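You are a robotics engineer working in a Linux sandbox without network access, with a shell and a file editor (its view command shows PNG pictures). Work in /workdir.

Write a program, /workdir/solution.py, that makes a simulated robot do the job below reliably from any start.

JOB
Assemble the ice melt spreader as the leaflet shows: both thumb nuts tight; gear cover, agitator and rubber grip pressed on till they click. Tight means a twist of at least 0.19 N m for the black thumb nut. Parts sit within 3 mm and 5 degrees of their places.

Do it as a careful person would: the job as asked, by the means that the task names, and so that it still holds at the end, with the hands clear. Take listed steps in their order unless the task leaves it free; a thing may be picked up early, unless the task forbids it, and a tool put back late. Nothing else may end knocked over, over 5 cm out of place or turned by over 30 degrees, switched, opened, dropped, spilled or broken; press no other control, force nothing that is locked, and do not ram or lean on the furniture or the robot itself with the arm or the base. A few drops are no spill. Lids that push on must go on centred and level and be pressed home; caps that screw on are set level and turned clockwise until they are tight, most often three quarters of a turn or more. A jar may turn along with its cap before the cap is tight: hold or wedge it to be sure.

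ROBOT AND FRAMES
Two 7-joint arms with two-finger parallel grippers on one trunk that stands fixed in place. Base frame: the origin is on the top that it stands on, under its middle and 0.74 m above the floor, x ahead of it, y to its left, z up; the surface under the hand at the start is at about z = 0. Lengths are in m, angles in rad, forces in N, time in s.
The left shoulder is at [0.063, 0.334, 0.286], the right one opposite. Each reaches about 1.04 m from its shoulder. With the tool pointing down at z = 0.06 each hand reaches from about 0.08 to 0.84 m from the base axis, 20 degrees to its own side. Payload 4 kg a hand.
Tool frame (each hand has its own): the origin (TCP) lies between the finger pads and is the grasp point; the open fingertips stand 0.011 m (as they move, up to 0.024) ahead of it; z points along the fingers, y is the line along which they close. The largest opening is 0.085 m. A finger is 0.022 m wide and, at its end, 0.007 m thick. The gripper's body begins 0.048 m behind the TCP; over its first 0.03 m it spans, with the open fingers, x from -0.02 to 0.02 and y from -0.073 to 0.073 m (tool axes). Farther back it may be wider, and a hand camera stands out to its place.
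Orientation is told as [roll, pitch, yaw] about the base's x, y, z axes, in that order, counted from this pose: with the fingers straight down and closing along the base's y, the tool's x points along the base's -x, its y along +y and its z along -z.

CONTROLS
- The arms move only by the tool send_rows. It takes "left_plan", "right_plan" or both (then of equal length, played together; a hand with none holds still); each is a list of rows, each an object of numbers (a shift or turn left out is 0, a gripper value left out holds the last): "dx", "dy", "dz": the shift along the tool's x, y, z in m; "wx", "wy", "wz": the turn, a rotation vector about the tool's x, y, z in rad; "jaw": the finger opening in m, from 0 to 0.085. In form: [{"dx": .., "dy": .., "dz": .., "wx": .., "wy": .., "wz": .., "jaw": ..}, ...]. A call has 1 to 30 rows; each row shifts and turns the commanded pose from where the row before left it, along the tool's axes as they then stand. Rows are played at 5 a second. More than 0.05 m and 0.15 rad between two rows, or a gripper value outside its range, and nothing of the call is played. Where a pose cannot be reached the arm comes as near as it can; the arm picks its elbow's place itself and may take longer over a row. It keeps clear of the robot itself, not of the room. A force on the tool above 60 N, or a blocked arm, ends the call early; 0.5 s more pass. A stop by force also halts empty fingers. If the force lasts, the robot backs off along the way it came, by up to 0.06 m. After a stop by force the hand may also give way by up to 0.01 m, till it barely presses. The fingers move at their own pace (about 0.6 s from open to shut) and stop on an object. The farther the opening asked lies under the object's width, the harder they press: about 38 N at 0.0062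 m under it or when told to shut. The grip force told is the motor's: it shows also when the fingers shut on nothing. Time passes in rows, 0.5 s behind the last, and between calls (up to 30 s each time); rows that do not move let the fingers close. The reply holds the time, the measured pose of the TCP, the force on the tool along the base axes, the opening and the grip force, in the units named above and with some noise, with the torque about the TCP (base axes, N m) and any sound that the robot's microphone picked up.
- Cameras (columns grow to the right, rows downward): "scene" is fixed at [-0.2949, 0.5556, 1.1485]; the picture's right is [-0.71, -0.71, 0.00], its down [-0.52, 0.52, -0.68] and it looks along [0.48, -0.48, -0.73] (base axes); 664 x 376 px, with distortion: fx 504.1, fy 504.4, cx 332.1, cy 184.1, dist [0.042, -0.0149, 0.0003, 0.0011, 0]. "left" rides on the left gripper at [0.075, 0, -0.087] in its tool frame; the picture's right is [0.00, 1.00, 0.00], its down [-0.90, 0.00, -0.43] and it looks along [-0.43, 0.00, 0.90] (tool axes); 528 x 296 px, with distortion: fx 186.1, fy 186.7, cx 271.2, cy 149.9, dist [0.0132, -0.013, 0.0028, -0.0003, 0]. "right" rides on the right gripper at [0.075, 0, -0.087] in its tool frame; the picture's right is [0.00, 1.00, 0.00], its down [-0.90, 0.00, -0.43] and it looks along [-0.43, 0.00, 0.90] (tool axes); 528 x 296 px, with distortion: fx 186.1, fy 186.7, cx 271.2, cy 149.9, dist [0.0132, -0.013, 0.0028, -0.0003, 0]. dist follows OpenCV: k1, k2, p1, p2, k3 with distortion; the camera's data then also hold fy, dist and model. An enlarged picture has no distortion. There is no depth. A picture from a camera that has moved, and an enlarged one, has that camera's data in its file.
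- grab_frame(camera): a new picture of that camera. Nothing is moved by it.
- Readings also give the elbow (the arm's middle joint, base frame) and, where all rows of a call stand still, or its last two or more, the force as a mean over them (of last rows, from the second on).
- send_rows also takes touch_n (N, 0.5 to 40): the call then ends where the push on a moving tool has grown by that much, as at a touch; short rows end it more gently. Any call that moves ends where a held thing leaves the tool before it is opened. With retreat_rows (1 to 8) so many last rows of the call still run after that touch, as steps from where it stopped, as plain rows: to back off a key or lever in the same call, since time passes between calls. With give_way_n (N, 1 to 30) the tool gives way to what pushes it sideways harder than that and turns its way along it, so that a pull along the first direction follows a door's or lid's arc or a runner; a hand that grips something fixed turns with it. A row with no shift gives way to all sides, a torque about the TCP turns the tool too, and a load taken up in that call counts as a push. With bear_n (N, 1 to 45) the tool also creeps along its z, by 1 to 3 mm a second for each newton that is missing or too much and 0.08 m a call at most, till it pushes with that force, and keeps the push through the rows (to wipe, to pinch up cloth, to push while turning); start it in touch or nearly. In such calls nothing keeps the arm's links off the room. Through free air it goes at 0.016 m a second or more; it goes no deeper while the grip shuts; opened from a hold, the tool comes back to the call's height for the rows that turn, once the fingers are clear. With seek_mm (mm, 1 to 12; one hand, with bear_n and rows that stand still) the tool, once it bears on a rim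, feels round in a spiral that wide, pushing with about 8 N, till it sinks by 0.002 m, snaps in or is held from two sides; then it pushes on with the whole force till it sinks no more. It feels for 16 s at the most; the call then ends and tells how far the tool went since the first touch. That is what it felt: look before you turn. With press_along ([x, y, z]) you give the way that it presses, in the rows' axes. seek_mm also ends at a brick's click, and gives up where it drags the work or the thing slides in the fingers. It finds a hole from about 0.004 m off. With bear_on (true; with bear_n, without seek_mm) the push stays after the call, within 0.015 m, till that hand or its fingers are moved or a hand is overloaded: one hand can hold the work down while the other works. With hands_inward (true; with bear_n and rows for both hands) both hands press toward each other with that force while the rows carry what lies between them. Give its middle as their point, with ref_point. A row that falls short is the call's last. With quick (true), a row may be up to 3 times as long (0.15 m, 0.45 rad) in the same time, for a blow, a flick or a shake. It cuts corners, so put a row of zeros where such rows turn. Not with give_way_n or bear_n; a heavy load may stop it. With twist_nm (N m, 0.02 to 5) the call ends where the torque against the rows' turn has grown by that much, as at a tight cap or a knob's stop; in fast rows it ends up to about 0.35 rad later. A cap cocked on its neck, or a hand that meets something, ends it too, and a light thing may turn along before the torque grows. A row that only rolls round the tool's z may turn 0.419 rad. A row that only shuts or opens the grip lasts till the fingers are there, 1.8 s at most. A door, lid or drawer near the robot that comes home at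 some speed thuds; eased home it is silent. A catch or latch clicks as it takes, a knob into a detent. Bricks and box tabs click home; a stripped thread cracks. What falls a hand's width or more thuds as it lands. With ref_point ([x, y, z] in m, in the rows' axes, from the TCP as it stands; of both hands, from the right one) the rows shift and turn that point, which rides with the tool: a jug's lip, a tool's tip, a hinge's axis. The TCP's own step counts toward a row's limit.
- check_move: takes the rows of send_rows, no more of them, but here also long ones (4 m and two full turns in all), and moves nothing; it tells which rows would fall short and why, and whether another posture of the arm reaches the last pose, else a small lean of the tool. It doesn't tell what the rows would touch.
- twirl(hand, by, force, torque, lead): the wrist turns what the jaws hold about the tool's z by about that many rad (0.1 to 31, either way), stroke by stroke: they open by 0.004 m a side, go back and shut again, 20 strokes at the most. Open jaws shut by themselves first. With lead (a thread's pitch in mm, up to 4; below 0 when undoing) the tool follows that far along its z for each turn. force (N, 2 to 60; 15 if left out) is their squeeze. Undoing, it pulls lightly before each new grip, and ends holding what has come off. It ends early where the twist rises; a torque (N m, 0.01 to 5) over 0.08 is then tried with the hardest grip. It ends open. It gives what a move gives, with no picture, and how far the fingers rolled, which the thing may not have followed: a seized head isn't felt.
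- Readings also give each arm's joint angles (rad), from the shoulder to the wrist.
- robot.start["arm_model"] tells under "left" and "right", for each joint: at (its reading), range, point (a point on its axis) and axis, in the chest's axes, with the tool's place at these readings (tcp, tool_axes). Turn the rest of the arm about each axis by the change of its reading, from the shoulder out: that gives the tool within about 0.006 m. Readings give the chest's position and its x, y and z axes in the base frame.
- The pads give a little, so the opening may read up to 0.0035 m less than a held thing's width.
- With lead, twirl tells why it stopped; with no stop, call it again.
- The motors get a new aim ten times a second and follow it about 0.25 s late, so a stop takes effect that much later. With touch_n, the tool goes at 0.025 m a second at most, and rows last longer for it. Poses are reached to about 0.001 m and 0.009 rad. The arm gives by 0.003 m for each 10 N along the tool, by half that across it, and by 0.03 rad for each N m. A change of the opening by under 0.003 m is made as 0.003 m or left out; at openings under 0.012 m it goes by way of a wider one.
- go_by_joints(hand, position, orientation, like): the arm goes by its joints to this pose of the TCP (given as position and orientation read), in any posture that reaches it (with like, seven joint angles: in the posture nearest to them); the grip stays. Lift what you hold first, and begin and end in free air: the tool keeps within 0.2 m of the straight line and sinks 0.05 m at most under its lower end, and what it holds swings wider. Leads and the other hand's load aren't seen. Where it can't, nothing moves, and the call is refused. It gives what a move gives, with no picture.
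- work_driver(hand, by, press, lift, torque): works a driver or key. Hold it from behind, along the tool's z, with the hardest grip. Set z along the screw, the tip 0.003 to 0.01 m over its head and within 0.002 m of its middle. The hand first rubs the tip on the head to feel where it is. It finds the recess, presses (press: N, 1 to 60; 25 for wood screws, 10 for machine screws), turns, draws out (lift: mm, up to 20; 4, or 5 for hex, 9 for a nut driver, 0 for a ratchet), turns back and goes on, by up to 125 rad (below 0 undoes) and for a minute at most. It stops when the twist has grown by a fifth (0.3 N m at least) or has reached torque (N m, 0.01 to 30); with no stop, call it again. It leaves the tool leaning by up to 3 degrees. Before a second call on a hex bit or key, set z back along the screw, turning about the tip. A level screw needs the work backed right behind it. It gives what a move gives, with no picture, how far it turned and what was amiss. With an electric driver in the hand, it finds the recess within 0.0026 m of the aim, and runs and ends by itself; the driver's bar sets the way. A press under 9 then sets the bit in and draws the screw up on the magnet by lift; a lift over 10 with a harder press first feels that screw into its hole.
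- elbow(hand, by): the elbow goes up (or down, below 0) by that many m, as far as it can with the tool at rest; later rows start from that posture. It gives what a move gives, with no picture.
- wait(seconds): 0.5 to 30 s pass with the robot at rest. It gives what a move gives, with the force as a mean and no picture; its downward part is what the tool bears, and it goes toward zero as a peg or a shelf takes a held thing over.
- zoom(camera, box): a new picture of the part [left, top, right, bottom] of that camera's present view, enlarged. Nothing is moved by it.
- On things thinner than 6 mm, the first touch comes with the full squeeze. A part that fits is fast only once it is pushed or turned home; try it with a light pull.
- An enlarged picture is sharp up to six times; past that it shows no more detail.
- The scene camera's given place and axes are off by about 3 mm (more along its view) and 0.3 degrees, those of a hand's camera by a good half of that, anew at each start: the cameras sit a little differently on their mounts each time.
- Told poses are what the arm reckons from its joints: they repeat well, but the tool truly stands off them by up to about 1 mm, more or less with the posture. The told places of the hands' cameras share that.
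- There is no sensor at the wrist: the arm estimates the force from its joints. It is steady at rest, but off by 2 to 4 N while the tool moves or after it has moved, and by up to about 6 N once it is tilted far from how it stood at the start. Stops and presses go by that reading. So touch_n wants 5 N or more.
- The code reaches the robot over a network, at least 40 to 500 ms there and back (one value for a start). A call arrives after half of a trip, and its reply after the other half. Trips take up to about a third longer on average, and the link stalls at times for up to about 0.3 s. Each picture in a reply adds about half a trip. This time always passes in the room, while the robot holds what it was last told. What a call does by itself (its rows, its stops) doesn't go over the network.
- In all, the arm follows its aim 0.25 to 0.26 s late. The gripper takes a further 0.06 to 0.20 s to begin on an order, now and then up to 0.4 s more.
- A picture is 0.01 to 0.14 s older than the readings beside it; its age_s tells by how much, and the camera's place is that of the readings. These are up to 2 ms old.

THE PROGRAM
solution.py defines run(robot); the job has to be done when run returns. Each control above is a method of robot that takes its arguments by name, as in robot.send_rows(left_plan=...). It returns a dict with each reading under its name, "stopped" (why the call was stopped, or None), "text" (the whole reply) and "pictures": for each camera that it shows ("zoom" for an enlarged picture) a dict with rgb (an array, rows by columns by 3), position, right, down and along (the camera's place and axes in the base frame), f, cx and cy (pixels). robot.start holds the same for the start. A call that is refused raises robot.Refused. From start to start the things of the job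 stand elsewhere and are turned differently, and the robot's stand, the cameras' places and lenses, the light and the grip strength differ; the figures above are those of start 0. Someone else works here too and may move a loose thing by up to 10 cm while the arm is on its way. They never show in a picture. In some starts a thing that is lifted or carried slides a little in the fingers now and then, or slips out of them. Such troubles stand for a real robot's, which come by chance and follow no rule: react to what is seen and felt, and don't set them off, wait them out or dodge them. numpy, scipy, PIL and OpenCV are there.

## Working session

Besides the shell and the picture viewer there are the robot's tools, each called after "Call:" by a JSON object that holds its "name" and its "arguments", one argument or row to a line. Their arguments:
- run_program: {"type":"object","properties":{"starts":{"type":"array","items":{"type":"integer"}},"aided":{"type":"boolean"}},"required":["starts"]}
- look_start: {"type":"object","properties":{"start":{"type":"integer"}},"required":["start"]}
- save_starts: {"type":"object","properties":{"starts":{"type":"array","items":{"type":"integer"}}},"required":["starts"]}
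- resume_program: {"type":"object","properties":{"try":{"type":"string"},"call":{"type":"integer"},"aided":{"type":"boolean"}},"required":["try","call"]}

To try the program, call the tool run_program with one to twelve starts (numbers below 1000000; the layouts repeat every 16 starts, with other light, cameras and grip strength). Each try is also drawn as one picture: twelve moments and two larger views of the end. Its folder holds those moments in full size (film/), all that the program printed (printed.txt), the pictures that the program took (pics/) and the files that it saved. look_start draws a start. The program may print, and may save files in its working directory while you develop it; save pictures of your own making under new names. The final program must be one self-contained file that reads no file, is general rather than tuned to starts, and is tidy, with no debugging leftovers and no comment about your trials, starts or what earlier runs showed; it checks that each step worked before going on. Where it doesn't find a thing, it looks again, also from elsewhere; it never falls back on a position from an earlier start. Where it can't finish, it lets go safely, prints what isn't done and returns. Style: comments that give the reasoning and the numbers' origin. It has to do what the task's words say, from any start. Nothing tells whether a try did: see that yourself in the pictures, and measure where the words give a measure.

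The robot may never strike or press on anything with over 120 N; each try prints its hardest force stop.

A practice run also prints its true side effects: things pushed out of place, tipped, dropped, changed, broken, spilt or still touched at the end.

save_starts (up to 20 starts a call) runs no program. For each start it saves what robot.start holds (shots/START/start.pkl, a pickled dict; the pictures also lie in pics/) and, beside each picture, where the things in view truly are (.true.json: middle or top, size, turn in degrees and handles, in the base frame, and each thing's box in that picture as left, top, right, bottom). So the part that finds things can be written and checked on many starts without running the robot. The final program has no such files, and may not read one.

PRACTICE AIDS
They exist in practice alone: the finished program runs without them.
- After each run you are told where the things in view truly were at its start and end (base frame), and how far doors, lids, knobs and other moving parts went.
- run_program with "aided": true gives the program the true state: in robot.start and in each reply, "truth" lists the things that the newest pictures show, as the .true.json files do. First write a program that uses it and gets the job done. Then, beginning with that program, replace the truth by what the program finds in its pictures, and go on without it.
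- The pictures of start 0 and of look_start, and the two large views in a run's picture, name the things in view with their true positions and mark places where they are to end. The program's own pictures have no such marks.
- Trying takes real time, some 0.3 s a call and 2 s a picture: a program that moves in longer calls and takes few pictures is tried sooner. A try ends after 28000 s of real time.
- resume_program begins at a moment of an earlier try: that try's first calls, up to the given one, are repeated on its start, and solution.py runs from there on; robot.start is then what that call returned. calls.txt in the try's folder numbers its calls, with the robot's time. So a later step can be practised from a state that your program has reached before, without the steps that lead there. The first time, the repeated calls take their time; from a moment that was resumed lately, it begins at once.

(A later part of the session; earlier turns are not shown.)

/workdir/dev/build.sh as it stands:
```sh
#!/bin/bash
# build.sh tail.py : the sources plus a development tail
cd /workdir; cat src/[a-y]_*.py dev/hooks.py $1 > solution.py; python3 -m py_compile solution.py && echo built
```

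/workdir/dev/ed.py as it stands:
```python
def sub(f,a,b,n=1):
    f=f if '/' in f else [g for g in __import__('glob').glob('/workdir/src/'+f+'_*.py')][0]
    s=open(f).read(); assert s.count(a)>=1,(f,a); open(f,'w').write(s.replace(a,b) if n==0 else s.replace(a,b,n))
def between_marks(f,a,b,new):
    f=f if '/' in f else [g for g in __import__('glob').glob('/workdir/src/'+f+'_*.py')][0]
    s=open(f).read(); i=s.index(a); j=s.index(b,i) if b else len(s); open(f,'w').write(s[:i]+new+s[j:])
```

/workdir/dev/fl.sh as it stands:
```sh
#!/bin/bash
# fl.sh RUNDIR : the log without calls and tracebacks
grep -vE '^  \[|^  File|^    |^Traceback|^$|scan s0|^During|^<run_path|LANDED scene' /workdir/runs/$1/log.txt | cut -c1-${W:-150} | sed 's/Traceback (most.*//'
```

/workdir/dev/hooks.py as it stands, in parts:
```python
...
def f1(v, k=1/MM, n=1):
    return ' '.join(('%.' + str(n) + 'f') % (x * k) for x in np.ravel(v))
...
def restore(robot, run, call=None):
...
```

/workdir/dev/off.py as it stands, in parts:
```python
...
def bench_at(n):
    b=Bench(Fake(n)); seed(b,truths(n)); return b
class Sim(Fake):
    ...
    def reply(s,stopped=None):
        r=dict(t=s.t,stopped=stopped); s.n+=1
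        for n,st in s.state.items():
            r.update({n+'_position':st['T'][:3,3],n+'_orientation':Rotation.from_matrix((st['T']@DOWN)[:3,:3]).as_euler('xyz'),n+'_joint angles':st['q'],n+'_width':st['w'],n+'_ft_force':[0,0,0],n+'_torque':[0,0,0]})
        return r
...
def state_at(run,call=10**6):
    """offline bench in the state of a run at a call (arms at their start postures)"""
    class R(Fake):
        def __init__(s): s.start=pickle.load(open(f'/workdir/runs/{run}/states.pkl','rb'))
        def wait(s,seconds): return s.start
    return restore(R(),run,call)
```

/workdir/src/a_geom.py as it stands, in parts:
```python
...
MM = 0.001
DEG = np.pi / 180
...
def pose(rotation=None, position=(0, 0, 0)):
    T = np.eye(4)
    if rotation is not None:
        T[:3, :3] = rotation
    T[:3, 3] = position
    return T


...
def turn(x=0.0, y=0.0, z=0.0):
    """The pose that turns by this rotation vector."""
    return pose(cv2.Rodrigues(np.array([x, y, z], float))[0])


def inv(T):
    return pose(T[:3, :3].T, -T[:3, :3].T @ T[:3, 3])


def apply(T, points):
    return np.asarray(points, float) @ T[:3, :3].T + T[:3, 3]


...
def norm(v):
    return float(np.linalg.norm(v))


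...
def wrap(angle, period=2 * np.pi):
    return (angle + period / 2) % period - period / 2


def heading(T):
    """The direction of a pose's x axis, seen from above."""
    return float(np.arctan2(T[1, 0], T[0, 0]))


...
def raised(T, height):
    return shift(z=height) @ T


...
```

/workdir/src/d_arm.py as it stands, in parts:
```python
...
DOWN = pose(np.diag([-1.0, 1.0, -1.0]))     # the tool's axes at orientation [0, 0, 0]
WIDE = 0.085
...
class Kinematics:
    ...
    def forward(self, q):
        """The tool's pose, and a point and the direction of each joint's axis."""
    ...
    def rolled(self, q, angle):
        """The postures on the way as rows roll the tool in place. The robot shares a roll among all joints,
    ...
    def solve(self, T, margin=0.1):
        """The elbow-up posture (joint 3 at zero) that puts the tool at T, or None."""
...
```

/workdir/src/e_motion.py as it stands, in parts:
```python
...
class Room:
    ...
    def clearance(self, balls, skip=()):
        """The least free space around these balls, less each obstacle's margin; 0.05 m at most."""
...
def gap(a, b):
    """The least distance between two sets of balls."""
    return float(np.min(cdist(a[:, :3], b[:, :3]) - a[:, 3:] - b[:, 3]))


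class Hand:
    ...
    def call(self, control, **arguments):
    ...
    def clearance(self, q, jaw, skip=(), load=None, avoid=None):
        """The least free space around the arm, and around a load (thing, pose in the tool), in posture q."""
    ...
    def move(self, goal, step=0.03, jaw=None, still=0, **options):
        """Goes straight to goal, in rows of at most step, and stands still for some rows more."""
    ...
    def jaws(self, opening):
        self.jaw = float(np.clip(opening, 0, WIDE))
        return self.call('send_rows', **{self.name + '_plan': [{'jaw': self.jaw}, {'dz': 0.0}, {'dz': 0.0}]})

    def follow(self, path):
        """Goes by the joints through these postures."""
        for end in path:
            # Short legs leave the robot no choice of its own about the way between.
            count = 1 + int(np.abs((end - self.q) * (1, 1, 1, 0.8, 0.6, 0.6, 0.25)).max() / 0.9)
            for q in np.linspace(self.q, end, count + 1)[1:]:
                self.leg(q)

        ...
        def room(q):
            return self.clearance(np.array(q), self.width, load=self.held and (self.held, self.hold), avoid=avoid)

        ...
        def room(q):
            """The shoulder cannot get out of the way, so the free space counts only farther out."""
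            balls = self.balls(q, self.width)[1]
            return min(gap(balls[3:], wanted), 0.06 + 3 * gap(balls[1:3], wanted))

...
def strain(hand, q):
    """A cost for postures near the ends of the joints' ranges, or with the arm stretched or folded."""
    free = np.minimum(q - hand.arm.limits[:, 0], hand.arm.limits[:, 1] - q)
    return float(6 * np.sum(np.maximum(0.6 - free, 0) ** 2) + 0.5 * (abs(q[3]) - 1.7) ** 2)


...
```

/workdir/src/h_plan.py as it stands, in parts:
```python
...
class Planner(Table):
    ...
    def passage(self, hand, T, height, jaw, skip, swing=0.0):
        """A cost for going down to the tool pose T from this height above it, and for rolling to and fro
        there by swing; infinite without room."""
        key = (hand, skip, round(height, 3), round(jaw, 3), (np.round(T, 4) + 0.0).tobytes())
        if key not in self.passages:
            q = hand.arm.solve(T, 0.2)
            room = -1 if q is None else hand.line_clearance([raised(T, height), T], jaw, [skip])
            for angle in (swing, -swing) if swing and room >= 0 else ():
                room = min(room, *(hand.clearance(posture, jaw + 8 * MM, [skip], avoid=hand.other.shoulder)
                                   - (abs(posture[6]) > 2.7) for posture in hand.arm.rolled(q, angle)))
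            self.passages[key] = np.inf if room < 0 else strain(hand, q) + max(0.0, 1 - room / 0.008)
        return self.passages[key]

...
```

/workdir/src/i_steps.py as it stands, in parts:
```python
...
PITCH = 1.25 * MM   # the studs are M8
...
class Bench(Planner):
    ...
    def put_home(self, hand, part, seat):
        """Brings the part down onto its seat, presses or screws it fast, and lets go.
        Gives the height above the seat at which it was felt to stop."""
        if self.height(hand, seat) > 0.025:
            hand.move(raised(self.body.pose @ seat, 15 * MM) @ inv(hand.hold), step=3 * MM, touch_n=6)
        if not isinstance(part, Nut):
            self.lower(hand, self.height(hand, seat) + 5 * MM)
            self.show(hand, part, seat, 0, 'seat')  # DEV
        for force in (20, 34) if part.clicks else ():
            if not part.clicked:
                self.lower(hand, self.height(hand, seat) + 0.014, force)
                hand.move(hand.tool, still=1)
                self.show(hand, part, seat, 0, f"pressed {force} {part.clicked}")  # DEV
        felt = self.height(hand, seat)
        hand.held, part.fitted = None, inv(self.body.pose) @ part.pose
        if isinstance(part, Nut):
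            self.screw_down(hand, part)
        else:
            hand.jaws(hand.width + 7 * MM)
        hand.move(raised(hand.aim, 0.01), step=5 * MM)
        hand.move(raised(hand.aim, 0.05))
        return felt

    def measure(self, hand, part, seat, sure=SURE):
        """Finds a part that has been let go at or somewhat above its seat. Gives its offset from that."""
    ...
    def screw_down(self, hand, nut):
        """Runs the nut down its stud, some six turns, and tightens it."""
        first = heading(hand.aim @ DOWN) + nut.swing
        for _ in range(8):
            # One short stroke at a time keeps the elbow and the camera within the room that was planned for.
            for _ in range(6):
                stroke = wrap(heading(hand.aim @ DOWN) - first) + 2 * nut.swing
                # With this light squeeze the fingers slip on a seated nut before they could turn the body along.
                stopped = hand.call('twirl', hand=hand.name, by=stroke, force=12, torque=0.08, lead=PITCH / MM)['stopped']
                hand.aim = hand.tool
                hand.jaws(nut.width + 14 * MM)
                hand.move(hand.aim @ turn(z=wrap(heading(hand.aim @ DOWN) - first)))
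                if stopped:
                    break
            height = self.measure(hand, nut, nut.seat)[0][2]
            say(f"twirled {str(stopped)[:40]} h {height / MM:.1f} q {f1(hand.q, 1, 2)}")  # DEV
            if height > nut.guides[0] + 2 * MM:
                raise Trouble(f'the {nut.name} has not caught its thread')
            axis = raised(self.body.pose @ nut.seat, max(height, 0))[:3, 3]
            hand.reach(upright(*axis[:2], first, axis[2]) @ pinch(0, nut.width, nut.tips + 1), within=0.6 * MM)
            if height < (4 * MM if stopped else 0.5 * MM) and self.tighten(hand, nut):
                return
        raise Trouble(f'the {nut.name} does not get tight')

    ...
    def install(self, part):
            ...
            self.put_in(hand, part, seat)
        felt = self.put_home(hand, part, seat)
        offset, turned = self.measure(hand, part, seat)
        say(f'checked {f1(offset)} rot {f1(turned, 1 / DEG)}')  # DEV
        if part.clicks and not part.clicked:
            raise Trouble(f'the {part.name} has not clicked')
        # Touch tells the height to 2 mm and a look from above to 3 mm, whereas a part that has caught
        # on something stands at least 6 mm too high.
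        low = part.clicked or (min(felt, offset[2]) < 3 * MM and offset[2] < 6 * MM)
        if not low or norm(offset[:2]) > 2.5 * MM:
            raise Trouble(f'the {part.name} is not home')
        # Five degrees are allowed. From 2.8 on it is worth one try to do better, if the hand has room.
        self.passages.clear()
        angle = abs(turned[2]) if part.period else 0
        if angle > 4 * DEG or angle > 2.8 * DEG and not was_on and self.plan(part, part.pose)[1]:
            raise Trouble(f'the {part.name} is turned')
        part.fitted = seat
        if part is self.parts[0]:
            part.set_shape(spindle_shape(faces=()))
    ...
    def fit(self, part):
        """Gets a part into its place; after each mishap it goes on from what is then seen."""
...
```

```bash
cd /workdir && sed -n 73,129p src/d_arm.py; grep -E 'twirled' runs/074_start332/log.txt; grep -E '^  \[41[3-6]\]' runs/074_start332/log.txt | cut -c150-520; cat > /tmp/t.py <<'EOF'
exec(open('/workdir/dev/off.py').read())
b=state_at('074_start332',403); h=b.hands[0]; nut=b.parts[6]
print('wall',f1(b.room.wall[:2,3]),heading(b.room.wall)/DEG,'shoulder',f1(apply(inv(b.room.wall),h.arm.shoulder)))
T=b.body.pose@nut.seat@inv(h.hold)
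q=h.arm.solve(raised(T,.006)); print(f1(q,1,2))
for a in (1.2,-1.2):
  for p in h.arm.rolled(q,a):
    tool,balls=h.balls(p,.038); print(a,f1(p,1,2),'clear',f1(h.clearance(p,.038,[nut])), 'arm', f1(b.room.clearance(balls[:9],[h.column])), 'elbow', f1(apply(inv(b.room.wall),h.arm.forward(p)[1][3]),n=0))
EOF
python3 /tmp/t.py
```

```text
        self.signs = np.sign(self.axes[:, 1] + self.axes[:, 2])

    def forward(self, q):
        """The tool's pose, and a point and the direction of each joint's axis."""
        R, t = np.eye(3), np.zeros(3)
        points, axes = np.empty((7, 3)), np.empty((7, 3))
        for i in range(7):
            points[i], axes[i] = R @ self.points[i] + t, R @ self.axes[i]
            R = R @ cv2.Rodrigues(self.axes[i] * q[i])[0]
            t = points[i] - R @ self.points[i]
        return pose(R, t) @ self.tool, points, axes

    def jacobian(self, q):
        """The tool's pose, and how it shifts and turns with each joint."""
        tool, points, axes = self.forward(q)
        return tool, np.c_[np.cross(axes, tool[:3, 3] - points), axes].T

    def rolled(self, q, angle):
        """The postures on the way as rows roll the tool in place. The robot shares a roll among all joints,
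        sparing the last one a little, so that the elbow swings out by some 4 cm for each radian."""
        share = np.array([1, 1, 1, 1, 1, 1, 0.8])
        for _ in range(5):
            tool, J = self.jacobian(q)
            q = q + share * (np.linalg.pinv(J * share) @ np.r_[0, 0, 0, tool[:3, 2] * angle / 5])
            yield q

    def solve(self, T, margin=0.1):
        """The elbow-up posture (joint 3 at zero) that puts the tool at T, or None."""
        wrist = T[:3, 3] - self.hand * T[:3, 2] - self.shoulder
        span = norm(wrist)
        bend = (span ** 2 - self.upper ** 2 - self.fore ** 2) / (2 * self.upper * self.fore)
        if not -0.9 < bend < 0.985:
            return None
        bend = np.arccos(bend)
        azimuth = np.arctan2(wrist[1], wrist[0])
        rise = np.arccos(wrist[2] / span) - np.arctan2(self.fore * np.sin(bend), self.upper + self.fore * np.cos(bend))
        rest = inv(turn(z=azimuth) @ turn(y=rise + bend)) @ T @ inv(self.tool)
        q = np.array([azimuth, rise, 0, bend, bearing(rest), lean(rest), roll(rest)]) * self.signs
        # The links are set off sideways by a few millimetres, which Newton steps take up.
        for _ in range(3):
            now, J = self.jacobian(q)
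            error = np.r_[T[:3, 3] - now[:3, 3], cv2.Rodrigues(T[:3, :3] @ now[:3, :3].T)[0].ravel()]
            J = J * [1, 1, 0, 1, 1, 1, 1]
            q = q + np.linalg.solve(J.T @ J + 1e-5 * np.eye(7), J.T @ error)
        q = wrap(q)
        # The elbow's bend does not depend on where the robot puts the elbow, so it needs less margin.
        margin = margin * np.array([1, 1, 1, 0.3, 1, 1, 1])
        within = np.all((q > self.limits[:, 0] + margin) & (q < self.limits[:, 1] - margin))
        # A wrist that is nearly straight would have to spin to follow small moves.
        return q if within and abs(q[5]) > 0.3 and norm(error) < 0.005 else None

    def link_balls(self, q):
        """The tool's pose, and balls that fill the upper arm, the forearm and the wrist."""
        tool, points, _ = self.forward(q)
        flange = apply(tool, (0, 0, -0.17))
        links = ((points[1], points[3], 9, 0.055), (points[3], points[5], 7, 0.05), (points[5], flange, 4, 0.045))
        return tool, np.vstack([np.c_[np.linspace(a, b, count), np.full(count, r)] for a, b, count, r in links])
twirled None h 5.7 q 1.34 0.71 0.38 1.40 -0.29 1.09 -2.48
twirled None h 1.8 q 1.36 0.72 0.40 1.39 -0.29 1.10 -2.49
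twirled the twist at the wrist rose to the torqu h 0.7 q 1.36 0.72 0.40 1.40 -0.30 1.09 -2.48
twirled None h 2.4 q 0.72 0.37 -0.36 2.03 0.20 0.78 -0.20
twirled the twist at the wrist rose to the torqu h 0.9 q 0.70 0.38 -0.38 2.03 0.19 0.77 -0.18
pper arm leant on something, up to 58 N': '', 'hardest press of base, trunk or arm so far': '56 N', 'fingers rolled': 2.409, 'strokes': 2}
ase, trunk or arm so far': '56 N'}
base, trunk or arm so far': '56 N'}
ocked (upper arm on something outside) {'the left upper arm leant on something, up to 74 N': '', 'hardest press of base, trunk or arm so far': '74 N', 'stops so far': 1, 'fingers rolled': 1.71, 'strokes': 2}
wall 609.0 157.3 47.0 shoulder -248.2 519.2 285.7
1.08 0.44 0.00 1.86 0.01 0.83 2.76
1.2 1.01 0.44 -0.09 1.86 0.06 0.83 2.95 clear 8.3 arm 50.0 elbow -289 344 666
1.2 0.95 0.45 -0.18 1.86 0.11 0.83 3.14 clear 8.8 arm 50.0 elbow -278 340 665
1.2 0.88 0.46 -0.27 1.85 0.17 0.84 3.33 clear 9.6 arm 50.0 elbow -267 336 664
1.2 0.82 0.47 -0.36 1.85 0.22 0.84 3.51 clear 10.2 arm 50.0 elbow -255 332 662
1.2 0.75 0.48 -0.45 1.85 0.28 0.85 3.70 clear 10.9 arm 50.0 elbow -243 327 660
-1.2 1.14 0.44 0.09 1.86 -0.05 0.83 2.57 clear 8.3 arm 50.0 elbow -311 351 666
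-1.2 1.21 0.44 0.18 1.87 -0.10 0.83 2.38 clear 6.8 arm 50.0 elbow -322 355 666
-1.2 1.27 0.44 0.27 1.87 -0.15 0.84 2.19 clear 6.2 arm 50.0 elbow -333 359 666
-1.2 1.34 0.45 0.36 1.87 -0.20 0.84 2.00 clear 6.7 arm 50.0 elbow -345 363 664
-1.2 1.40 0.45 0.45 1.87 -0.25 0.85 1.81 clear 5.3 arm 50.0 elbow -356 367 663
```

```bash
cd /workdir && cat > dev/tail12.py <<'EOF'

def run(robot):
    b = restore(robot, '074_start332', 403)
    hand = b.hands[0]; nut = b.parts[6]
    hand.held, nut.fitted = None, inv(b.body.pose) @ nut.pose
    def tell(label):
        tool, balls = hand.balls(hand.q, hand.width)
        print(label, f1(hand.q, 1, 2), 'elbow', f1(hand.reply['left_elbow'], n=0), 'wall', f1(apply(inv(b.room.wall), np.array(hand.reply['left_elbow'])), n=0), 'clear', f1(b.room.clearance(balls[:9], [hand.column])), 'other', f1(gap(balls, hand.other.balls(hand.other.q, WIDE)[1])), [k for k in hand.reply if 'leant' in k])
    tell('start'); print('other', f1(hand.other.q, 1, 2))
    first = heading(hand.aim @ DOWN) + nut.swing
    for _ in range(4):
        stroke = wrap(heading(hand.aim @ DOWN) - first) + 2 * nut.swing
        hand.call('twirl', hand=hand.name, by=stroke, force=12, torque=0.08, lead=PITCH / MM); tell('twirl')
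        hand.aim = hand.tool
        hand.jaws(nut.width + 14 * MM)
        hand.move(hand.aim @ turn(z=wrap(heading(hand.aim @ DOWN) - first))); tell('back ')
    robot.grab_frame(camera='scene')
EOF
dev/build.sh dev/tail12.py
```

```text
built
```

Call:
{"name": "resume_program", "arguments": {
  "try": "074_start332",
  "call": 403
}}

```text
start 332: the program ran to its end; ended at 838 s after 14 calls; force stops 0; side effects: none; picture: runs/076_start332/film.png
truly, at the start (base frame, m): spreader body middle [0.262, -0.124, 0.061], turned 66.0 degrees; gear spindle middle [0.166, 0.037, 0.064], turned -53.0 degrees; gear crank middle [0.296, -0.457, 0.025], turned -139.0 degrees; spinner disc middle [0.061, 0.172, 0.011], turned 125.0 degrees; hopper deck middle [0.237, 0.298, 0.009], turned -156.0 degrees; flow disc middle [0.407, -0.193, 0.01], turned -153.0 degrees; hopper middle [0.695, -0.384, 0.04], turned -156.0 degrees; lump sieve middle [0.525, -0.469, 0.012], turned -64.0 degrees; gear cover middle [0.098, -0.09, 0.018], turned 134.0 degrees; black thumb nut middle [0.171, -0.347, 0.008], turned -178.0 degrees; black thumb nut middle [0.404, -0.039, 0.008], turned 116.0 degrees; agitator middle [0.283, -0.282, 0.009], turned -91.0 degrees; rubber grip middle [0.461, -0.349, 0.015], turned -118.0 degrees; spreader leaflet middle [0.523, 0.06, 0.133], turned -44.0 degrees; crank rest middle [0.535, -0.168, 0.027], turned -45.0 degrees
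truly, at the end (base frame, m): spreader body middle [0.26, -0.122, 0.061], turned 66.0 degrees; gear spindle middle [0.271, -0.099, 0.084], turned 125.0 degrees; gear crank middle [0.295, -0.044, 0.038], turned 67.0 degrees; spinner disc middle [0.271, -0.099, 0.097], turned -115.0 degrees; hopper deck middle [0.271, -0.098, 0.119], turned 66.0 degrees; flow disc middle [0.407, -0.193, 0.01], turned -153.0 degrees; hopper middle [0.695, -0.384, 0.04], turned -156.0 degrees; lump sieve middle [0.525, -0.469, 0.012], turned -64.0 degrees; gear cover middle [0.274, -0.092, 0.068], turned 66.0 degrees; black thumb nut middle [0.255, -0.035, 0.127], turned -148.0 degrees; black thumb nut middle [0.286, -0.162, 0.121], turned 159.0 degrees; agitator middle [0.283, -0.282, 0.009], turned -91.0 degrees; rubber grip middle [0.461, -0.349, 0.015], turned -118.0 degrees; spindle holder middle [0.165, 0.037, 0.008], turned -53.0 degrees; spreader leaflet middle [0.523, 0.06, 0.133], turned -44.0 degrees; crank rest middle [0.535, -0.168, 0.027], turned -45.0 degrees
start 1.06 0.44 -0.02 1.85 0.02 0.84 1.69 elbow 152 175 666 wall -299 347 666 clear 50.0 other 212.8 []
other 0.00 -0.85 0.00 1.70 0.00 1.85 -0.00
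twirl 0.67 0.53 -0.59 1.83 0.38 0.89 2.55 elbow 227 207 652 wall -224 313 652 clear 49.4 other 222.3 []
back  1.09 0.45 0.02 1.85 0.00 0.85 0.51 elbow 149 170 665 wall -304 345 665 clear 50.0 other 210.7 []
twirl 0.50 0.61 -0.86 1.84 0.57 0.96 2.37 elbow 270 223 634 wall -183 293 634 clear 9.9 other 224.0 []
back  0.90 0.46 -0.25 1.85 0.16 0.85 0.36 elbow 180 187 663 wall -271 334 663 clear 50.0 other 211.5 []
twirl 0.44 0.67 -0.99 1.84 0.67 1.01 2.28 elbow 295 229 620 wall -162 279 620 clear -10.0 other 224.0 []
back  0.82 0.48 -0.36 1.85 0.23 0.85 0.29 elbow 194 195 661 wall -256 329 661 clear 50.0 other 211.9 []
twirl 0.42 0.69 -1.04 1.83 0.71 1.03 2.24 elbow 303 231 615 wall -155 274 615 clear -16.8 other 221.6 ['the left upper arm leant on something, up to 30 N']
back  0.79 0.49 -0.40 1.84 0.26 0.86 0.25 elbow 201 195 659 wall -251 324 659 clear 50.0 other 211.3 ['the left upper arm leant on something, up to 30 N']
```

```bash
cd /workdir && grep -h 'twirled' runs/074_start*/log.txt runs/063_start*/log.txt | sed 's/.* q //' | awk '{print $3, $7, $6}' | sort -k2 -n | awk '{k=sprintf("%.1f",$2); if(k!=p) printf "q7 %s q3 %s q6 %s; ", $2,$1,$3; p=k}'; echo; grep -l leant runs/0[5-7]*/log.txt; python3 - <<'EOF'
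exec(open('/workdir/dev/off.py').read())
b=bench_at(0)
for h in b.hands: print(h.arm.limits.T, h.arm.signs)
EOF
```

```text
q7 -2.56 q3 0.32 q6 1.38; q7 -2.55 q3 0.34 q6 1.34; q7 -1.72 q3 0.14 q6 1.05; q7 -1.07 q3 0.08 q6 1.44; q7 -0.98 q3 0.06 q6 1.49; q7 -0.80 q3 0.00 q6 1.08; q7 -0.49 q3 -0.13 q6 1.19; q7 -0.41 q3 0.02 q6 0.94; q7 -0.25 q3 -0.13 q6 1.26; q7 -0.05 q3 0.02 q6 0.80; q7 -0.04 q3 0.01 q6 0.76; q7  q3 None q6 ; q7 0.05 q3 -0.38 q6 1.07; q7 0.16 q3 -0.18 q6 1.17; q7 0.34 q3 -0.18 q6 1.32; q7 0.58 q3 -0.41 q6 0.96; q7 0.86 q3 -0.36 q6 1.33; q7 1.25 q3 -0.64 q6 0.81; q7 1.89 q3 -0.78 q6 0.88; q7 2.22 q3 -1.06 q6 1.15; q7 2.26 q3 -0.93 q6 1.06; 
runs/063_start316/log.txt
runs/064_start316/log.txt
runs/073_start9/log.txt
runs/074_start332/log.txt
runs/076_start332/log.txt
[[-3.05433 -2.19911 -3.05433  0.03491 -3.05433 -2.04204 -3.05433]
 [ 3.05433  2.19911  3.05433  2.53073  3.05433  2.04204  3.05433]] [-1.  1.  1.  1.  1.  1.  1.]
[[-3.05433 -2.19911 -3.05433  0.03491 -3.05433 -2.04204 -3.05433]
 [ 3.05433  2.19911  3.05433  2.53073  3.05433  2.04204  3.05433]] [ 1.  1. -1.  1. -1.  1. -1.]
```

```bash
cd /workdir && cat > /tmp/e.py <<'EOF'
exec(open('/workdir/dev/ed.py').read())
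sub('e','''    def follow(self, path):
''','''    def room_to_roll(self, angle):
        """How much of this roll of the tool the arm has room for. While the wrist is far from its middle,
        the robot lets the elbow sink aside with each roll, so that is raised again where room runs short."""
        for raise_elbow in (True, False):
            now, *later = (self.room.clearance(self.balls(q, self.width)[1][:16], [self.column])
                           for q in (self.q, *self.arm.rolled(self.q, angle)))
            share = np.cumprod(np.array(later) > min(10 * MM, now - 2 * MM)).mean()
            if share == 1 or not raise_elbow:
                return angle * max(share, 0.2)
            self.call('elbow', hand=self.name, by=0.1)

    def follow(self, path):
''')
sub('i','''                stroke = wrap(heading(hand.aim @ DOWN) - first) + 2 * nut.swing
''','''                stroke = hand.room_to_roll(wrap(heading(hand.aim @ DOWN) - first) + 2 * nut.swing)
''')
sub('i','''            axis = raised(self.body.pose @ nut.seat, max(height, 0))[:3, 3]
''','''            axis = raised(self.body.pose @ nut.seat, max(height, 0))[:3, 3]
            hand.room_to_roll(2 * nut.swing)
''')
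sub('h','''strain(hand, q) + max(0.0, 1 - room / 0.008)
''','''strain(hand, q) + max(0.0, 1 - room / 0.008) + 0.15 * swing * q[6] ** 2
''')
sub('i',"for force in (20, 34) if part.clicks else ():","for force in (20, 33, 40) if part.clicks else ():")
sub('i','''        low = part.clicked or (min(felt, offset[2]) < 3 * MM and offset[2] < 6 * MM)
        if not low or norm(offset[:2]) > 2.5 * MM:
''','''        if not (part.clicked or min(felt, offset[2]) < 3 * MM and offset[2] < 6 * MM and norm(offset[:2]) < 2.5 * MM):
''')
EOF
python3 /tmp/e.py; cat > dev/tail12.py <<'EOF'

def run(robot):
    b = restore(robot, '074_start332', 403)
    hand = b.hands[0]; nut = b.parts[6]
    hand.held, nut.fitted = None, inv(b.body.pose) @ nut.pose
    old = hand.call
    def call(control, **k):
        r = old(control, **k)
        if control in ('twirl', 'elbow'):
            balls = hand.balls(hand.q, hand.width)[1]
            print(control, round(k['by'], 2), f1(hand.q[[2, 6]], 1, 2), 'p', f1(hand.tool[:3, 3]), 'clear', f1(b.room.clearance(balls[:9], [hand.column]), n=0), [k for k in hand.reply if 'leant' in k], r['stopped'] or '')
        return r
    hand.call = call
    b.screw_down(hand, nut)
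EOF
dev/build.sh dev/tail12.py
```

```text
built
```

Call:
{"name": "resume_program", "arguments": {
  "try": "074_start332",
  "call": 403
}}

```text
start 332: the program ran to its end; ended at 1188 s after 174 calls; force stops 0; side effects: none; picture: runs/077_start332/film.png
truly, at the start (base frame, m): spreader body middle [0.262, -0.124, 0.061], turned 66.0 degrees; gear spindle middle [0.166, 0.037, 0.064], turned -53.0 degrees; gear crank middle [0.296, -0.457, 0.025], turned -139.0 degrees; spinner disc middle [0.061, 0.172, 0.011], turned 125.0 degrees; hopper deck middle [0.237, 0.298, 0.009], turned -156.0 degrees; flow disc middle [0.407, -0.193, 0.01], turned -153.0 degrees; hopper middle [0.695, -0.384, 0.04], turned -156.0 degrees; lump sieve middle [0.525, -0.469, 0.012], turned -64.0 degrees; gear cover middle [0.098, -0.09, 0.018], turned 134.0 degrees; black thumb nut middle [0.171, -0.347, 0.008], turned -178.0 degrees; black thumb nut middle [0.404, -0.039, 0.008], turned 116.0 degrees; agitator middle [0.283, -0.282, 0.009], turned -91.0 degrees; rubber grip middle [0.461, -0.349, 0.015], turned -118.0 degrees; spreader leaflet middle [0.523, 0.06, 0.133], turned -44.0 degrees; crank rest middle [0.535, -0.168, 0.027], turned -45.0 degrees
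truly, at the end (base frame, m): spreader body middle [0.261, -0.114, 0.061], turned 65.0 degrees; gear spindle middle [0.272, -0.09, 0.084], turned 125.0 degrees; gear crank middle [0.297, -0.035, 0.038], turned 65.0 degrees; spinner disc middle [0.271, -0.09, 0.097], turned -115.0 degrees; hopper deck middle [0.272, -0.09, 0.118], turned 65.0 degrees; flow disc middle [0.407, -0.193, 0.01], turned -153.0 degrees; hopper middle [0.695, -0.384, 0.04], turned -156.0 degrees; lump sieve middle [0.525, -0.469, 0.012], turned -64.0 degrees; gear cover middle [0.275, -0.084, 0.068], turned 65.0 degrees; black thumb nut middle [0.257, -0.026, 0.121], turned -52.0 degrees; black thumb nut middle [0.286, -0.154, 0.121], turned 158.0 degrees; agitator middle [0.283, -0.282, 0.009], turned -91.0 degrees; rubber grip middle [0.461, -0.349, 0.015], turned -118.0 degrees; spindle holder middle [0.165, 0.037, 0.008], turned -53.0 degrees; spreader leaflet middle [0.523, 0.06, 0.133], turned -44.0 degrees; crank rest middle [0.535, -0.168, 0.027], turned -45.0 degrees
lbow 0.1 -0.27 0.37 p 261.3 -28.6 147.2 clear 50 [] 
elbow 0.1 -0.27 0.37 p 260.8 -28.2 147.3 clear 50 [] 
twirl 1.44 -0.73 1.53 p 261.2 -28.5 146.9 clear 25 [] 
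elbow 0.1 -0.35 0.33 p 260.9 -28.8 146.3 clear 50 [] 
twirl 0.96 -0.64 1.11 p 260.5 -28.5 146.3 clear 39 [] 
elbow 0.1 -0.10 0.48 p 260.8 -28.4 146.1 clear 50 [] 
twirl 1.44 -0.62 1.59 p 259.9 -28.4 146.4 clear 41 [] 
elbow 0.1 -0.26 0.39 p 260.3 -28.1 146.7 clear 50 [] 
twirl 1.44 -0.72 1.54 p 260.1 -28.2 146.3 clear 26 [] 
elbow 0.1 -0.34 0.33 p 259.8 -28.1 146.2 clear 50 [] 
twirl 0.96 -0.64 1.10 p 259.9 -28.1 145.9 clear 38 [] 
elbow 0.1 -0.09 0.48 p 259.9 -27.9 145.7 clear 50 [] 
twirl 1.92 -0.77 1.98 p 260.1 -28.3 145.2 clear 19 [] 
elbow 0.1 -0.27 0.38 p 260.1 -28.8 145.5 clear 50 [] 
elbow 0.1 -0.27 0.38 p 260.3 -27.8 146.4 clear 50 [] 
twirl 0.96 -0.59 1.14 p 259.9 -27.9 146.1 clear 45 [] 
elbow 0.1 -0.34 0.33 p 259.8 -27.8 146.0 clear 50 [] 
twirl 0.96 -0.63 1.10 p 260.0 -27.9 145.9 clear 39 [] 
elbow 0.1 -0.04 0.51 p 260.0 -27.9 145.7 clear 50 [] 
twirl 1.92 -0.74 2.00 p 259.7 -28.1 145.4 clear 24 [] 
elbow 0.1 -0.25 0.39 p 259.7 -28.2 145.7 clear 50 [] 
twirl 1.44 -0.72 1.53 p 259.2 -28.1 145.4 clear 27 [] 
elbow 0.1 -0.34 0.33 p 259.4 -27.9 145.6 clear 50 [] 
twirl 0.96 -0.63 1.11 p 259.5 -27.9 145.3 clear 39 [] 
elbow 0.1 -0.04 0.49 p 259.6 -28.1 145.4 clear 50 [] 
twirl 1.92 -0.74 1.99 p 259.5 -27.8 144.9 clear 24 [] 
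elbow 0.1 -0.25 0.38 p 259.8 -27.2 144.9 clear 50 [] 
elbow 0.1 -0.25 0.38 p 259.8 -27.2 144.9 clear 50 [] 
twirl 1.44 -0.72 1.53 p 260.1 -27.7 144.6 clear 26 [] 
elbow 0.1 -0.34 0.33 p 259.7 -27.6 144.5 clear 50 [] 
twirl 0.96 -0.64 1.10 p 259.6 -27.7 144.3 clear 38 [] 
elbow 0.1 -0.03 0.52 p 259.7 -27.7 144.5 clear 50 [] 
twirl 1.92 -0.73 2.00 p 258.3 -27.9 144.0 clear 26 [] 
elbow 0.1 -0.24 0.38 p 258.5 -28.1 144.4 clear 50 [] 
twirl 1.44 -0.71 1.52 p 258.0 -27.7 144.0 clear 28 [] 
elbow 0.1 -0.34 0.33 p 258.6 -27.4 144.2 clear 50 [] 
twirl 0.96 -0.63 1.11 p 258.7 -27.2 143.5 clear 40 [] 
elbow 0.1 -0.02 0.51 p 258.6 -27.2 143.7 clear 50 [] 
twirl 1.92 -0.73 1.99 p 258.2 -27.3 143.3 clear 26 [] 
elbow 0.1 -0.24 0.38 p 258.2 -27.6 143.2 clear 50 [] 
elbow 0.1 -0.11 1.15 p 257.9 -26.5 142.5 clear 50 [] 
twirl 1.71 -0.79 2.43 p 257.8 -26.8 142.2 clear 16 [] 
elbow 0.1 -0.15 0.44 p 257.5 -26.8 142.6 clear 50 [] 
twirl 1.44 -0.55 1.61 p 257.5 -26.6 142.4 clear 50 [] the twist at the wrist rose to the torque asked for
elbow 0.1 -0.19 0.41 p 257.7 -26.6 142.0 clear 50 []
```

```bash
cd /workdir && cat > dev/tail12.py <<'EOF'

def run(robot):
    b = restore(robot, '074_start333', 129)
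    hand = b.hands[1]; crank = b.parts[1]
    print(b.measure(hand, crank, crank.seat))
    hand.jaws(WIDE)
    b.fit(crank); b.fit(b.parts[2])
EOF
dev/build.sh dev/tail12.py; tail -5 runs/074_start327/calls.txt; grep -n 'DROPPED' -B2 -A12 runs/074_start327/log.txt | grep -E '\[[0-9]+\]|DROPPED' | tail -5 | cut -c1-120
```

```text
built
501 974.5 s send_rows
502 975.7 s send_rows
503 976.7 s wait
504 977.9 s send_rows
505 979.1 s send_rows
321-  [292] t453 r send_rows {'touch_n': 6} p 439.9 -76.2 41.0 F -1 1 3 Tz 0.11 w 15.5 stopped in row 4 (right hand): th
322:DROPPED black thumb nut at 440 -79 18 from body 137 56 19 ['fetch', 'carry', 'set_down', 'lower', 'move']
496-  [446] t878 l go_by_joints  p 301.3 -152.9 110.0 F -1 2 -2 Tz -0.14 w 25.3  
497-  [447] t881 l go_by_joints  p 329.2 -116.3 110.7 F 0 1 -1 Tz -0.16 w 14.5 stopped (left hand): the held thing left 
498:DROPPED black thumb nut at 331 -119 90 from body 35 109 91 ['carry', 'set_down', 'travel', 'follow', 'leg']
```

Call:
{"name": "resume_program", "arguments": {
  "try": "074_start333",
  "call": 129
}}

```text
start 333: the program crashed; ended at 2130 s after 1135 calls; force stops 0; side effects: none; picture: runs/078_start333/film.png
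truly, at the start (base frame, m): spreader body middle [0.265, -0.3, 0.061], turned 3.0 degrees; gear spindle middle [0.543, -0.023, 0.064], turned -121.0 degrees; gear crank middle [0.189, -0.394, 0.025], turned 179.0 degrees; spinner disc middle [0.254, 0.085, 0.011], turned 139.0 degrees; hopper deck middle [0.409, 0.108, 0.009], turned 175.0 degrees; flow disc middle [0.371, -0.019, 0.01], turned -125.0 degrees; hopper middle [0.576, -0.663, 0.04], turned -145.0 degrees; lump sieve middle [0.28, -0.572, 0.012], turned -119.0 degrees; gear cover middle [0.35, -0.119, 0.018], turned 40.0 degrees; black thumb nut middle [0.21, -0.035, 0.008], turned -33.0 degrees; black thumb nut middle [0.444, -0.147, 0.008], turned 119.0 degrees; agitator middle [0.492, -0.208, 0.009], turned 102.0 degrees; rubber grip middle [0.423, -0.482, 0.015], turned -84.0 degrees; crank rest middle [0.51, -0.447, 0.027], turned -90.0 degrees; spindle holder middle [0.543, -0.023, 0.008], turned -121.0 degrees; spreader leaflet middle [0.671, -0.313, 0.133], turned -86.0 degrees
truly, at the end (base frame, m): spreader body middle [0.265, -0.3, 0.061], turned 3.0 degrees; gear spindle middle [0.291, -0.298, 0.084], turned -148.0 degrees; gear crank middle [0.572, 0.155, 0.013], turned -5.0 degrees; spinner disc middle [0.254, 0.085, 0.011], turned 139.0 degrees; hopper deck middle [0.409, 0.108, 0.009], turned 175.0 degrees; flow disc middle [0.371, -0.019, 0.01], turned -125.0 degrees; hopper middle [0.576, -0.663, 0.04], turned -145.0 degrees; lump sieve middle [0.28, -0.572, 0.012], turned -119.0 degrees; gear cover middle [0.35, -0.119, 0.018], turned 40.0 degrees; black thumb nut middle [0.21, -0.035, 0.008], turned -33.0 degrees; black thumb nut middle [0.444, -0.147, 0.008], turned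 119.0 degrees; agitator middle [0.492, -0.208, 0.009], turned 102.0 degrees; rubber grip middle [0.423, -0.482, 0.015], turned -84.0 degrees; crank rest middle [0.51, -0.447, 0.027], turned -90.0 degrees; spreader leaflet middle [0.671, -0.313, 0.133], turned -86.0 degrees; spindle holder middle [0.543, -0.023, 0.008], turned -121.0 degrees
(array([0.00299613, 0.00019457, 0.01239329]), array([ 0.00139861,  0.16156297, -0.00338657]))
Mishap: the spreader body is not where it was.
Mishap: the spreader body is not where it was.
Mishap: the gear crank has slipped out.
Mishap: the gear crank is not to be found.
Mishap: the gear crank is not to be found.
Mishap: the gear crank is not to be found.
Mishap: the gear crank is not to be found.
Mishap: the gear crank is not to be found.
Mishap: the gear crank is not to be found.
Mishap: the gear crank is not to be found.
Mishap: the gear crank is not to be found.
Mishap: the gear crank is not to be found.
Traceback (most recent call last):
  File "solution.py", line 2742, in run
    b.fit(crank); b.fit(b.parts[2])
    ~~~~~^^^^^^^
  File "solution.py", line 2565, in fit
    raise trouble
  File "solution.py", line 2560, in fit
    return self.install(part)
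           ~~~~~~~~~~~~^^^^^^
  File "solution.py", line 2492, in install
    self.find([part, self.body])
    ~~~~~~~~~^^^^^^^^^^^^^^^^^^^
  File "solution.py", line 1926, in find
    raise Trouble(f'the {thing.name} is not to be found')
<run_path>.Trouble: the gear crank is not to be found
```

```bash
cd /workdir && W=130 dev/fl.sh 078_start333 | grep -v '^n[0-9]* \(body\|spindle\)' | head -50
```

```text
n2 check s0.86 d 3.0 0.1 12.4 r 0.5 9.2 -0.2
== gear crank: right, tilt 29 cost 2.3
n3 gear crank s0.87 d 0.2 -0.0 0.6 r 0.3 0.1 -0.3
n4 gear crank s0.85 d 0.1 0.1 -0.0 r 0.0 -0.2 -0.1
n5 gear crank s0.79 d 0.1 -0.2 -0.3 r -0.1 -0.5 0.3
width 13.9 of 14.5
n6 gripped s0.88 d 0.1 -0.9 0.2 r 0.3 0.3 0.7
n7 hold s0.82 d 0.2 0.1 -0.2 r -0.5 -0.1 0.1
  12 free h 3.7 off 0.0 0.3 rot 0.1 0.0 -0.0
MISHAP the spreader body is not where it was 
n12 find spreader body s0.90 d 0.0 0.0 0.0 r 0.0 0.0 0.0
  body 0.90 264 -299 60 yaw 3
  flip lead 0.15 264 -299 60 yaw 3
n13 hold s0.77 d 0.2 0.3 -0.1 r -0.3 0.0 -0.1
  12 free h 3.7 off 0.4 0.2 rot 0.1 -0.0 -0.1
MISHAP the spreader body is not where it was 
n17 hold s0.85 d 0.2 0.3 0.3 r 0.1 0.6 -0.3
n19 find spreader body s0.91 d 0.0 0.0 0.0 r 0.0 0.0 0.0
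  body 0.91 264 -299 60 yaw 3
  flip lead 0.16 264 -299 60 yaw 3
== gear crank: right, tilt 1 cost 3.4
n20 gear crank s0.90 d 0.6 0.2 1.8 r -0.0 -0.5 -0.1
n21 gear crank s0.91 d -0.1 -0.1 -0.0 r -0.1 0.1 -0.0
n22 gear crank s0.86 d -0.1 0.1 -0.1 r 0.3 0.0 0.1
width 13.9 of 14.5
n23 gripped s0.78 d 0.1 0.4 -0.0 r -0.2 -0.0 -0.4
DROPPED gear crank at 566 78 122 from body 293 363 122 ['put_in', 'bring', 'travel', 'follow', 'leg']
MISHAP the gear crank has slipped out 
n25 fallen gear crank s0.71 d 84.0 -31.1 8.1 r -67.8 -88.7 57.9
  shares 0.72 0.71 lean 104 roll -101 low 0.4 at 597 37 14
== gear crank: carried by left, tilts 25 49 w 14 cost 2.1 to 572 140 lean 104 -> 30
n26 gear crank s0.70 d 0.4 0.1 2.3 r -3.7 -1.8 -0.3
n27 gear crank s0.75 d 0.2 0.2 0.5 r -1.2 0.1 -0.1
n28 gear crank s0.76 d -0.1 0.3 0.1 r -1.3 -0.3 0.0
width 13.7 of 14.5
n29 gripped s0.67 d -0.0 -0.6 -0.6 r 0.1 0.6 -0.0
n30 hold s0.86 d -0.1 0.1 1.4 r 0.3 -2.7 0.2
n32 find crank rest s0.85 d 0.0 0.0 0.0 r 0.0 0.0 0.0
  rest 0.85 509 -447 26 yaw -90
n33 fallen gear crank s0.69 d 72.8 52.3 13.9 r -25.1 -125.6 93.9
  shares 0.82 0.69 lean 105 roll -96 low 2.8 at 540 83 19
== gear crank: carried by left, tilts 37 38 w 14 cost 2.0 to 572 142 lean 105 -> 30
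n34 gear crank s0.82 d 0.6 -0.7 -1.9 r -1.4 1.9 -0.4
n35 gear crank s0.80 d 0.0 0.1 -1.3 r -0.4 1.2 0.1
n36 gear crank s0.80 d 0.0 0.1 0.1 r 0.9 0.8 0.2
width 13.9 of 14.5
n37 gripped s0.76 d 0.2 0.4 -0.2 r 0.0 0.4 0.0
n38 hold s0.77 d 0.1 -0.3 0.5 r 0.1 -0.4 -0.4
n40 find crank rest s0.69 d 0.0 0.0 0.0 r 0.0 0.0 0.0
  rest 0.69 509 -459 27 yaw 90
```

```bash
cd /workdir; W=130 dev/fl.sh 078_start333 | sed -n '8,14p'; echo ...; W=130 dev/fl.sh 078_start333 | awk '/^n40 /{p=1} p' | head -24; python3 dev/show.py runs/078_start333 3 0.7 10 11 30 33 38 2>&1 | tail -3
```

```text
n6 gripped s0.88 d 0.1 -0.9 0.2 r 0.3 0.3 0.7
n7 hold s0.82 d 0.2 0.1 -0.2 r -0.5 -0.1 0.1
n8 body s0.91 d 0.1 -0.5 0.2 r -0.0 -0.1 0.0
n9 body s0.94 d -0.0 0.2 0.2 r 0.1 -0.1 0.1
  12 free h 3.7 off 0.0 0.3 rot 0.1 0.0 -0.0
n10 body s0.47 d -0.1 -0.5 0.1 r -0.0 0.0 -0.2
MISHAP the spreader body is not where it was 
...
n40 find crank rest s0.69 d 0.0 0.0 0.0 r 0.0 0.0 0.0
  rest 0.69 509 -459 27 yaw 90
n41 fallen gear crank s0.72 d 57.7 70.3 7.5 r -3.1 -130.5 100.3
  shares 0.79 0.72 lean 104 roll -101 low 0.9 at 577 110 14
== gear crank: carried by left, tilts 25 49 w 14 cost 2.9 to 535 119 lean 104 -> 30
n42 gear crank s0.85 d 0.1 -0.7 2.4 r 1.0 -3.5 -0.6
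n43 gear crank s0.83 d -0.1 0.2 0.3 r -2.3 -3.8 -1.0
n44 gear crank s0.79 d -0.1 0.2 -1.5 r -1.4 0.6 0.1
width 13.7 of 14.5
n45 gripped s0.74 d 0.0 0.1 0.1 r -0.1 -0.2 0.0
n46 hold s0.73 d 0.1 0.0 0.0 r 0.2 0.2 0.1
n48 find crank rest s0.88 d 0.0 0.0 0.0 r 0.0 0.0 0.0
  rest 0.88 509 -447 27 yaw -90
lookout left 390 120 300 90
lookout left 510 120 300 90
lookout left 390 0 300 90
lookout right 510 -240 300 180
lookout right 150 0 300 180
lookout right 510 0 300 180
lookout right 390 -600 300 90
lookout right 390 -600 300 0
lookout left 390 240 300 90
lookout right 150 -480 300 0
n60 find hopper deck s0.92 d 0.0 0.0 0.0 r 0.0 0.0 0.0
```

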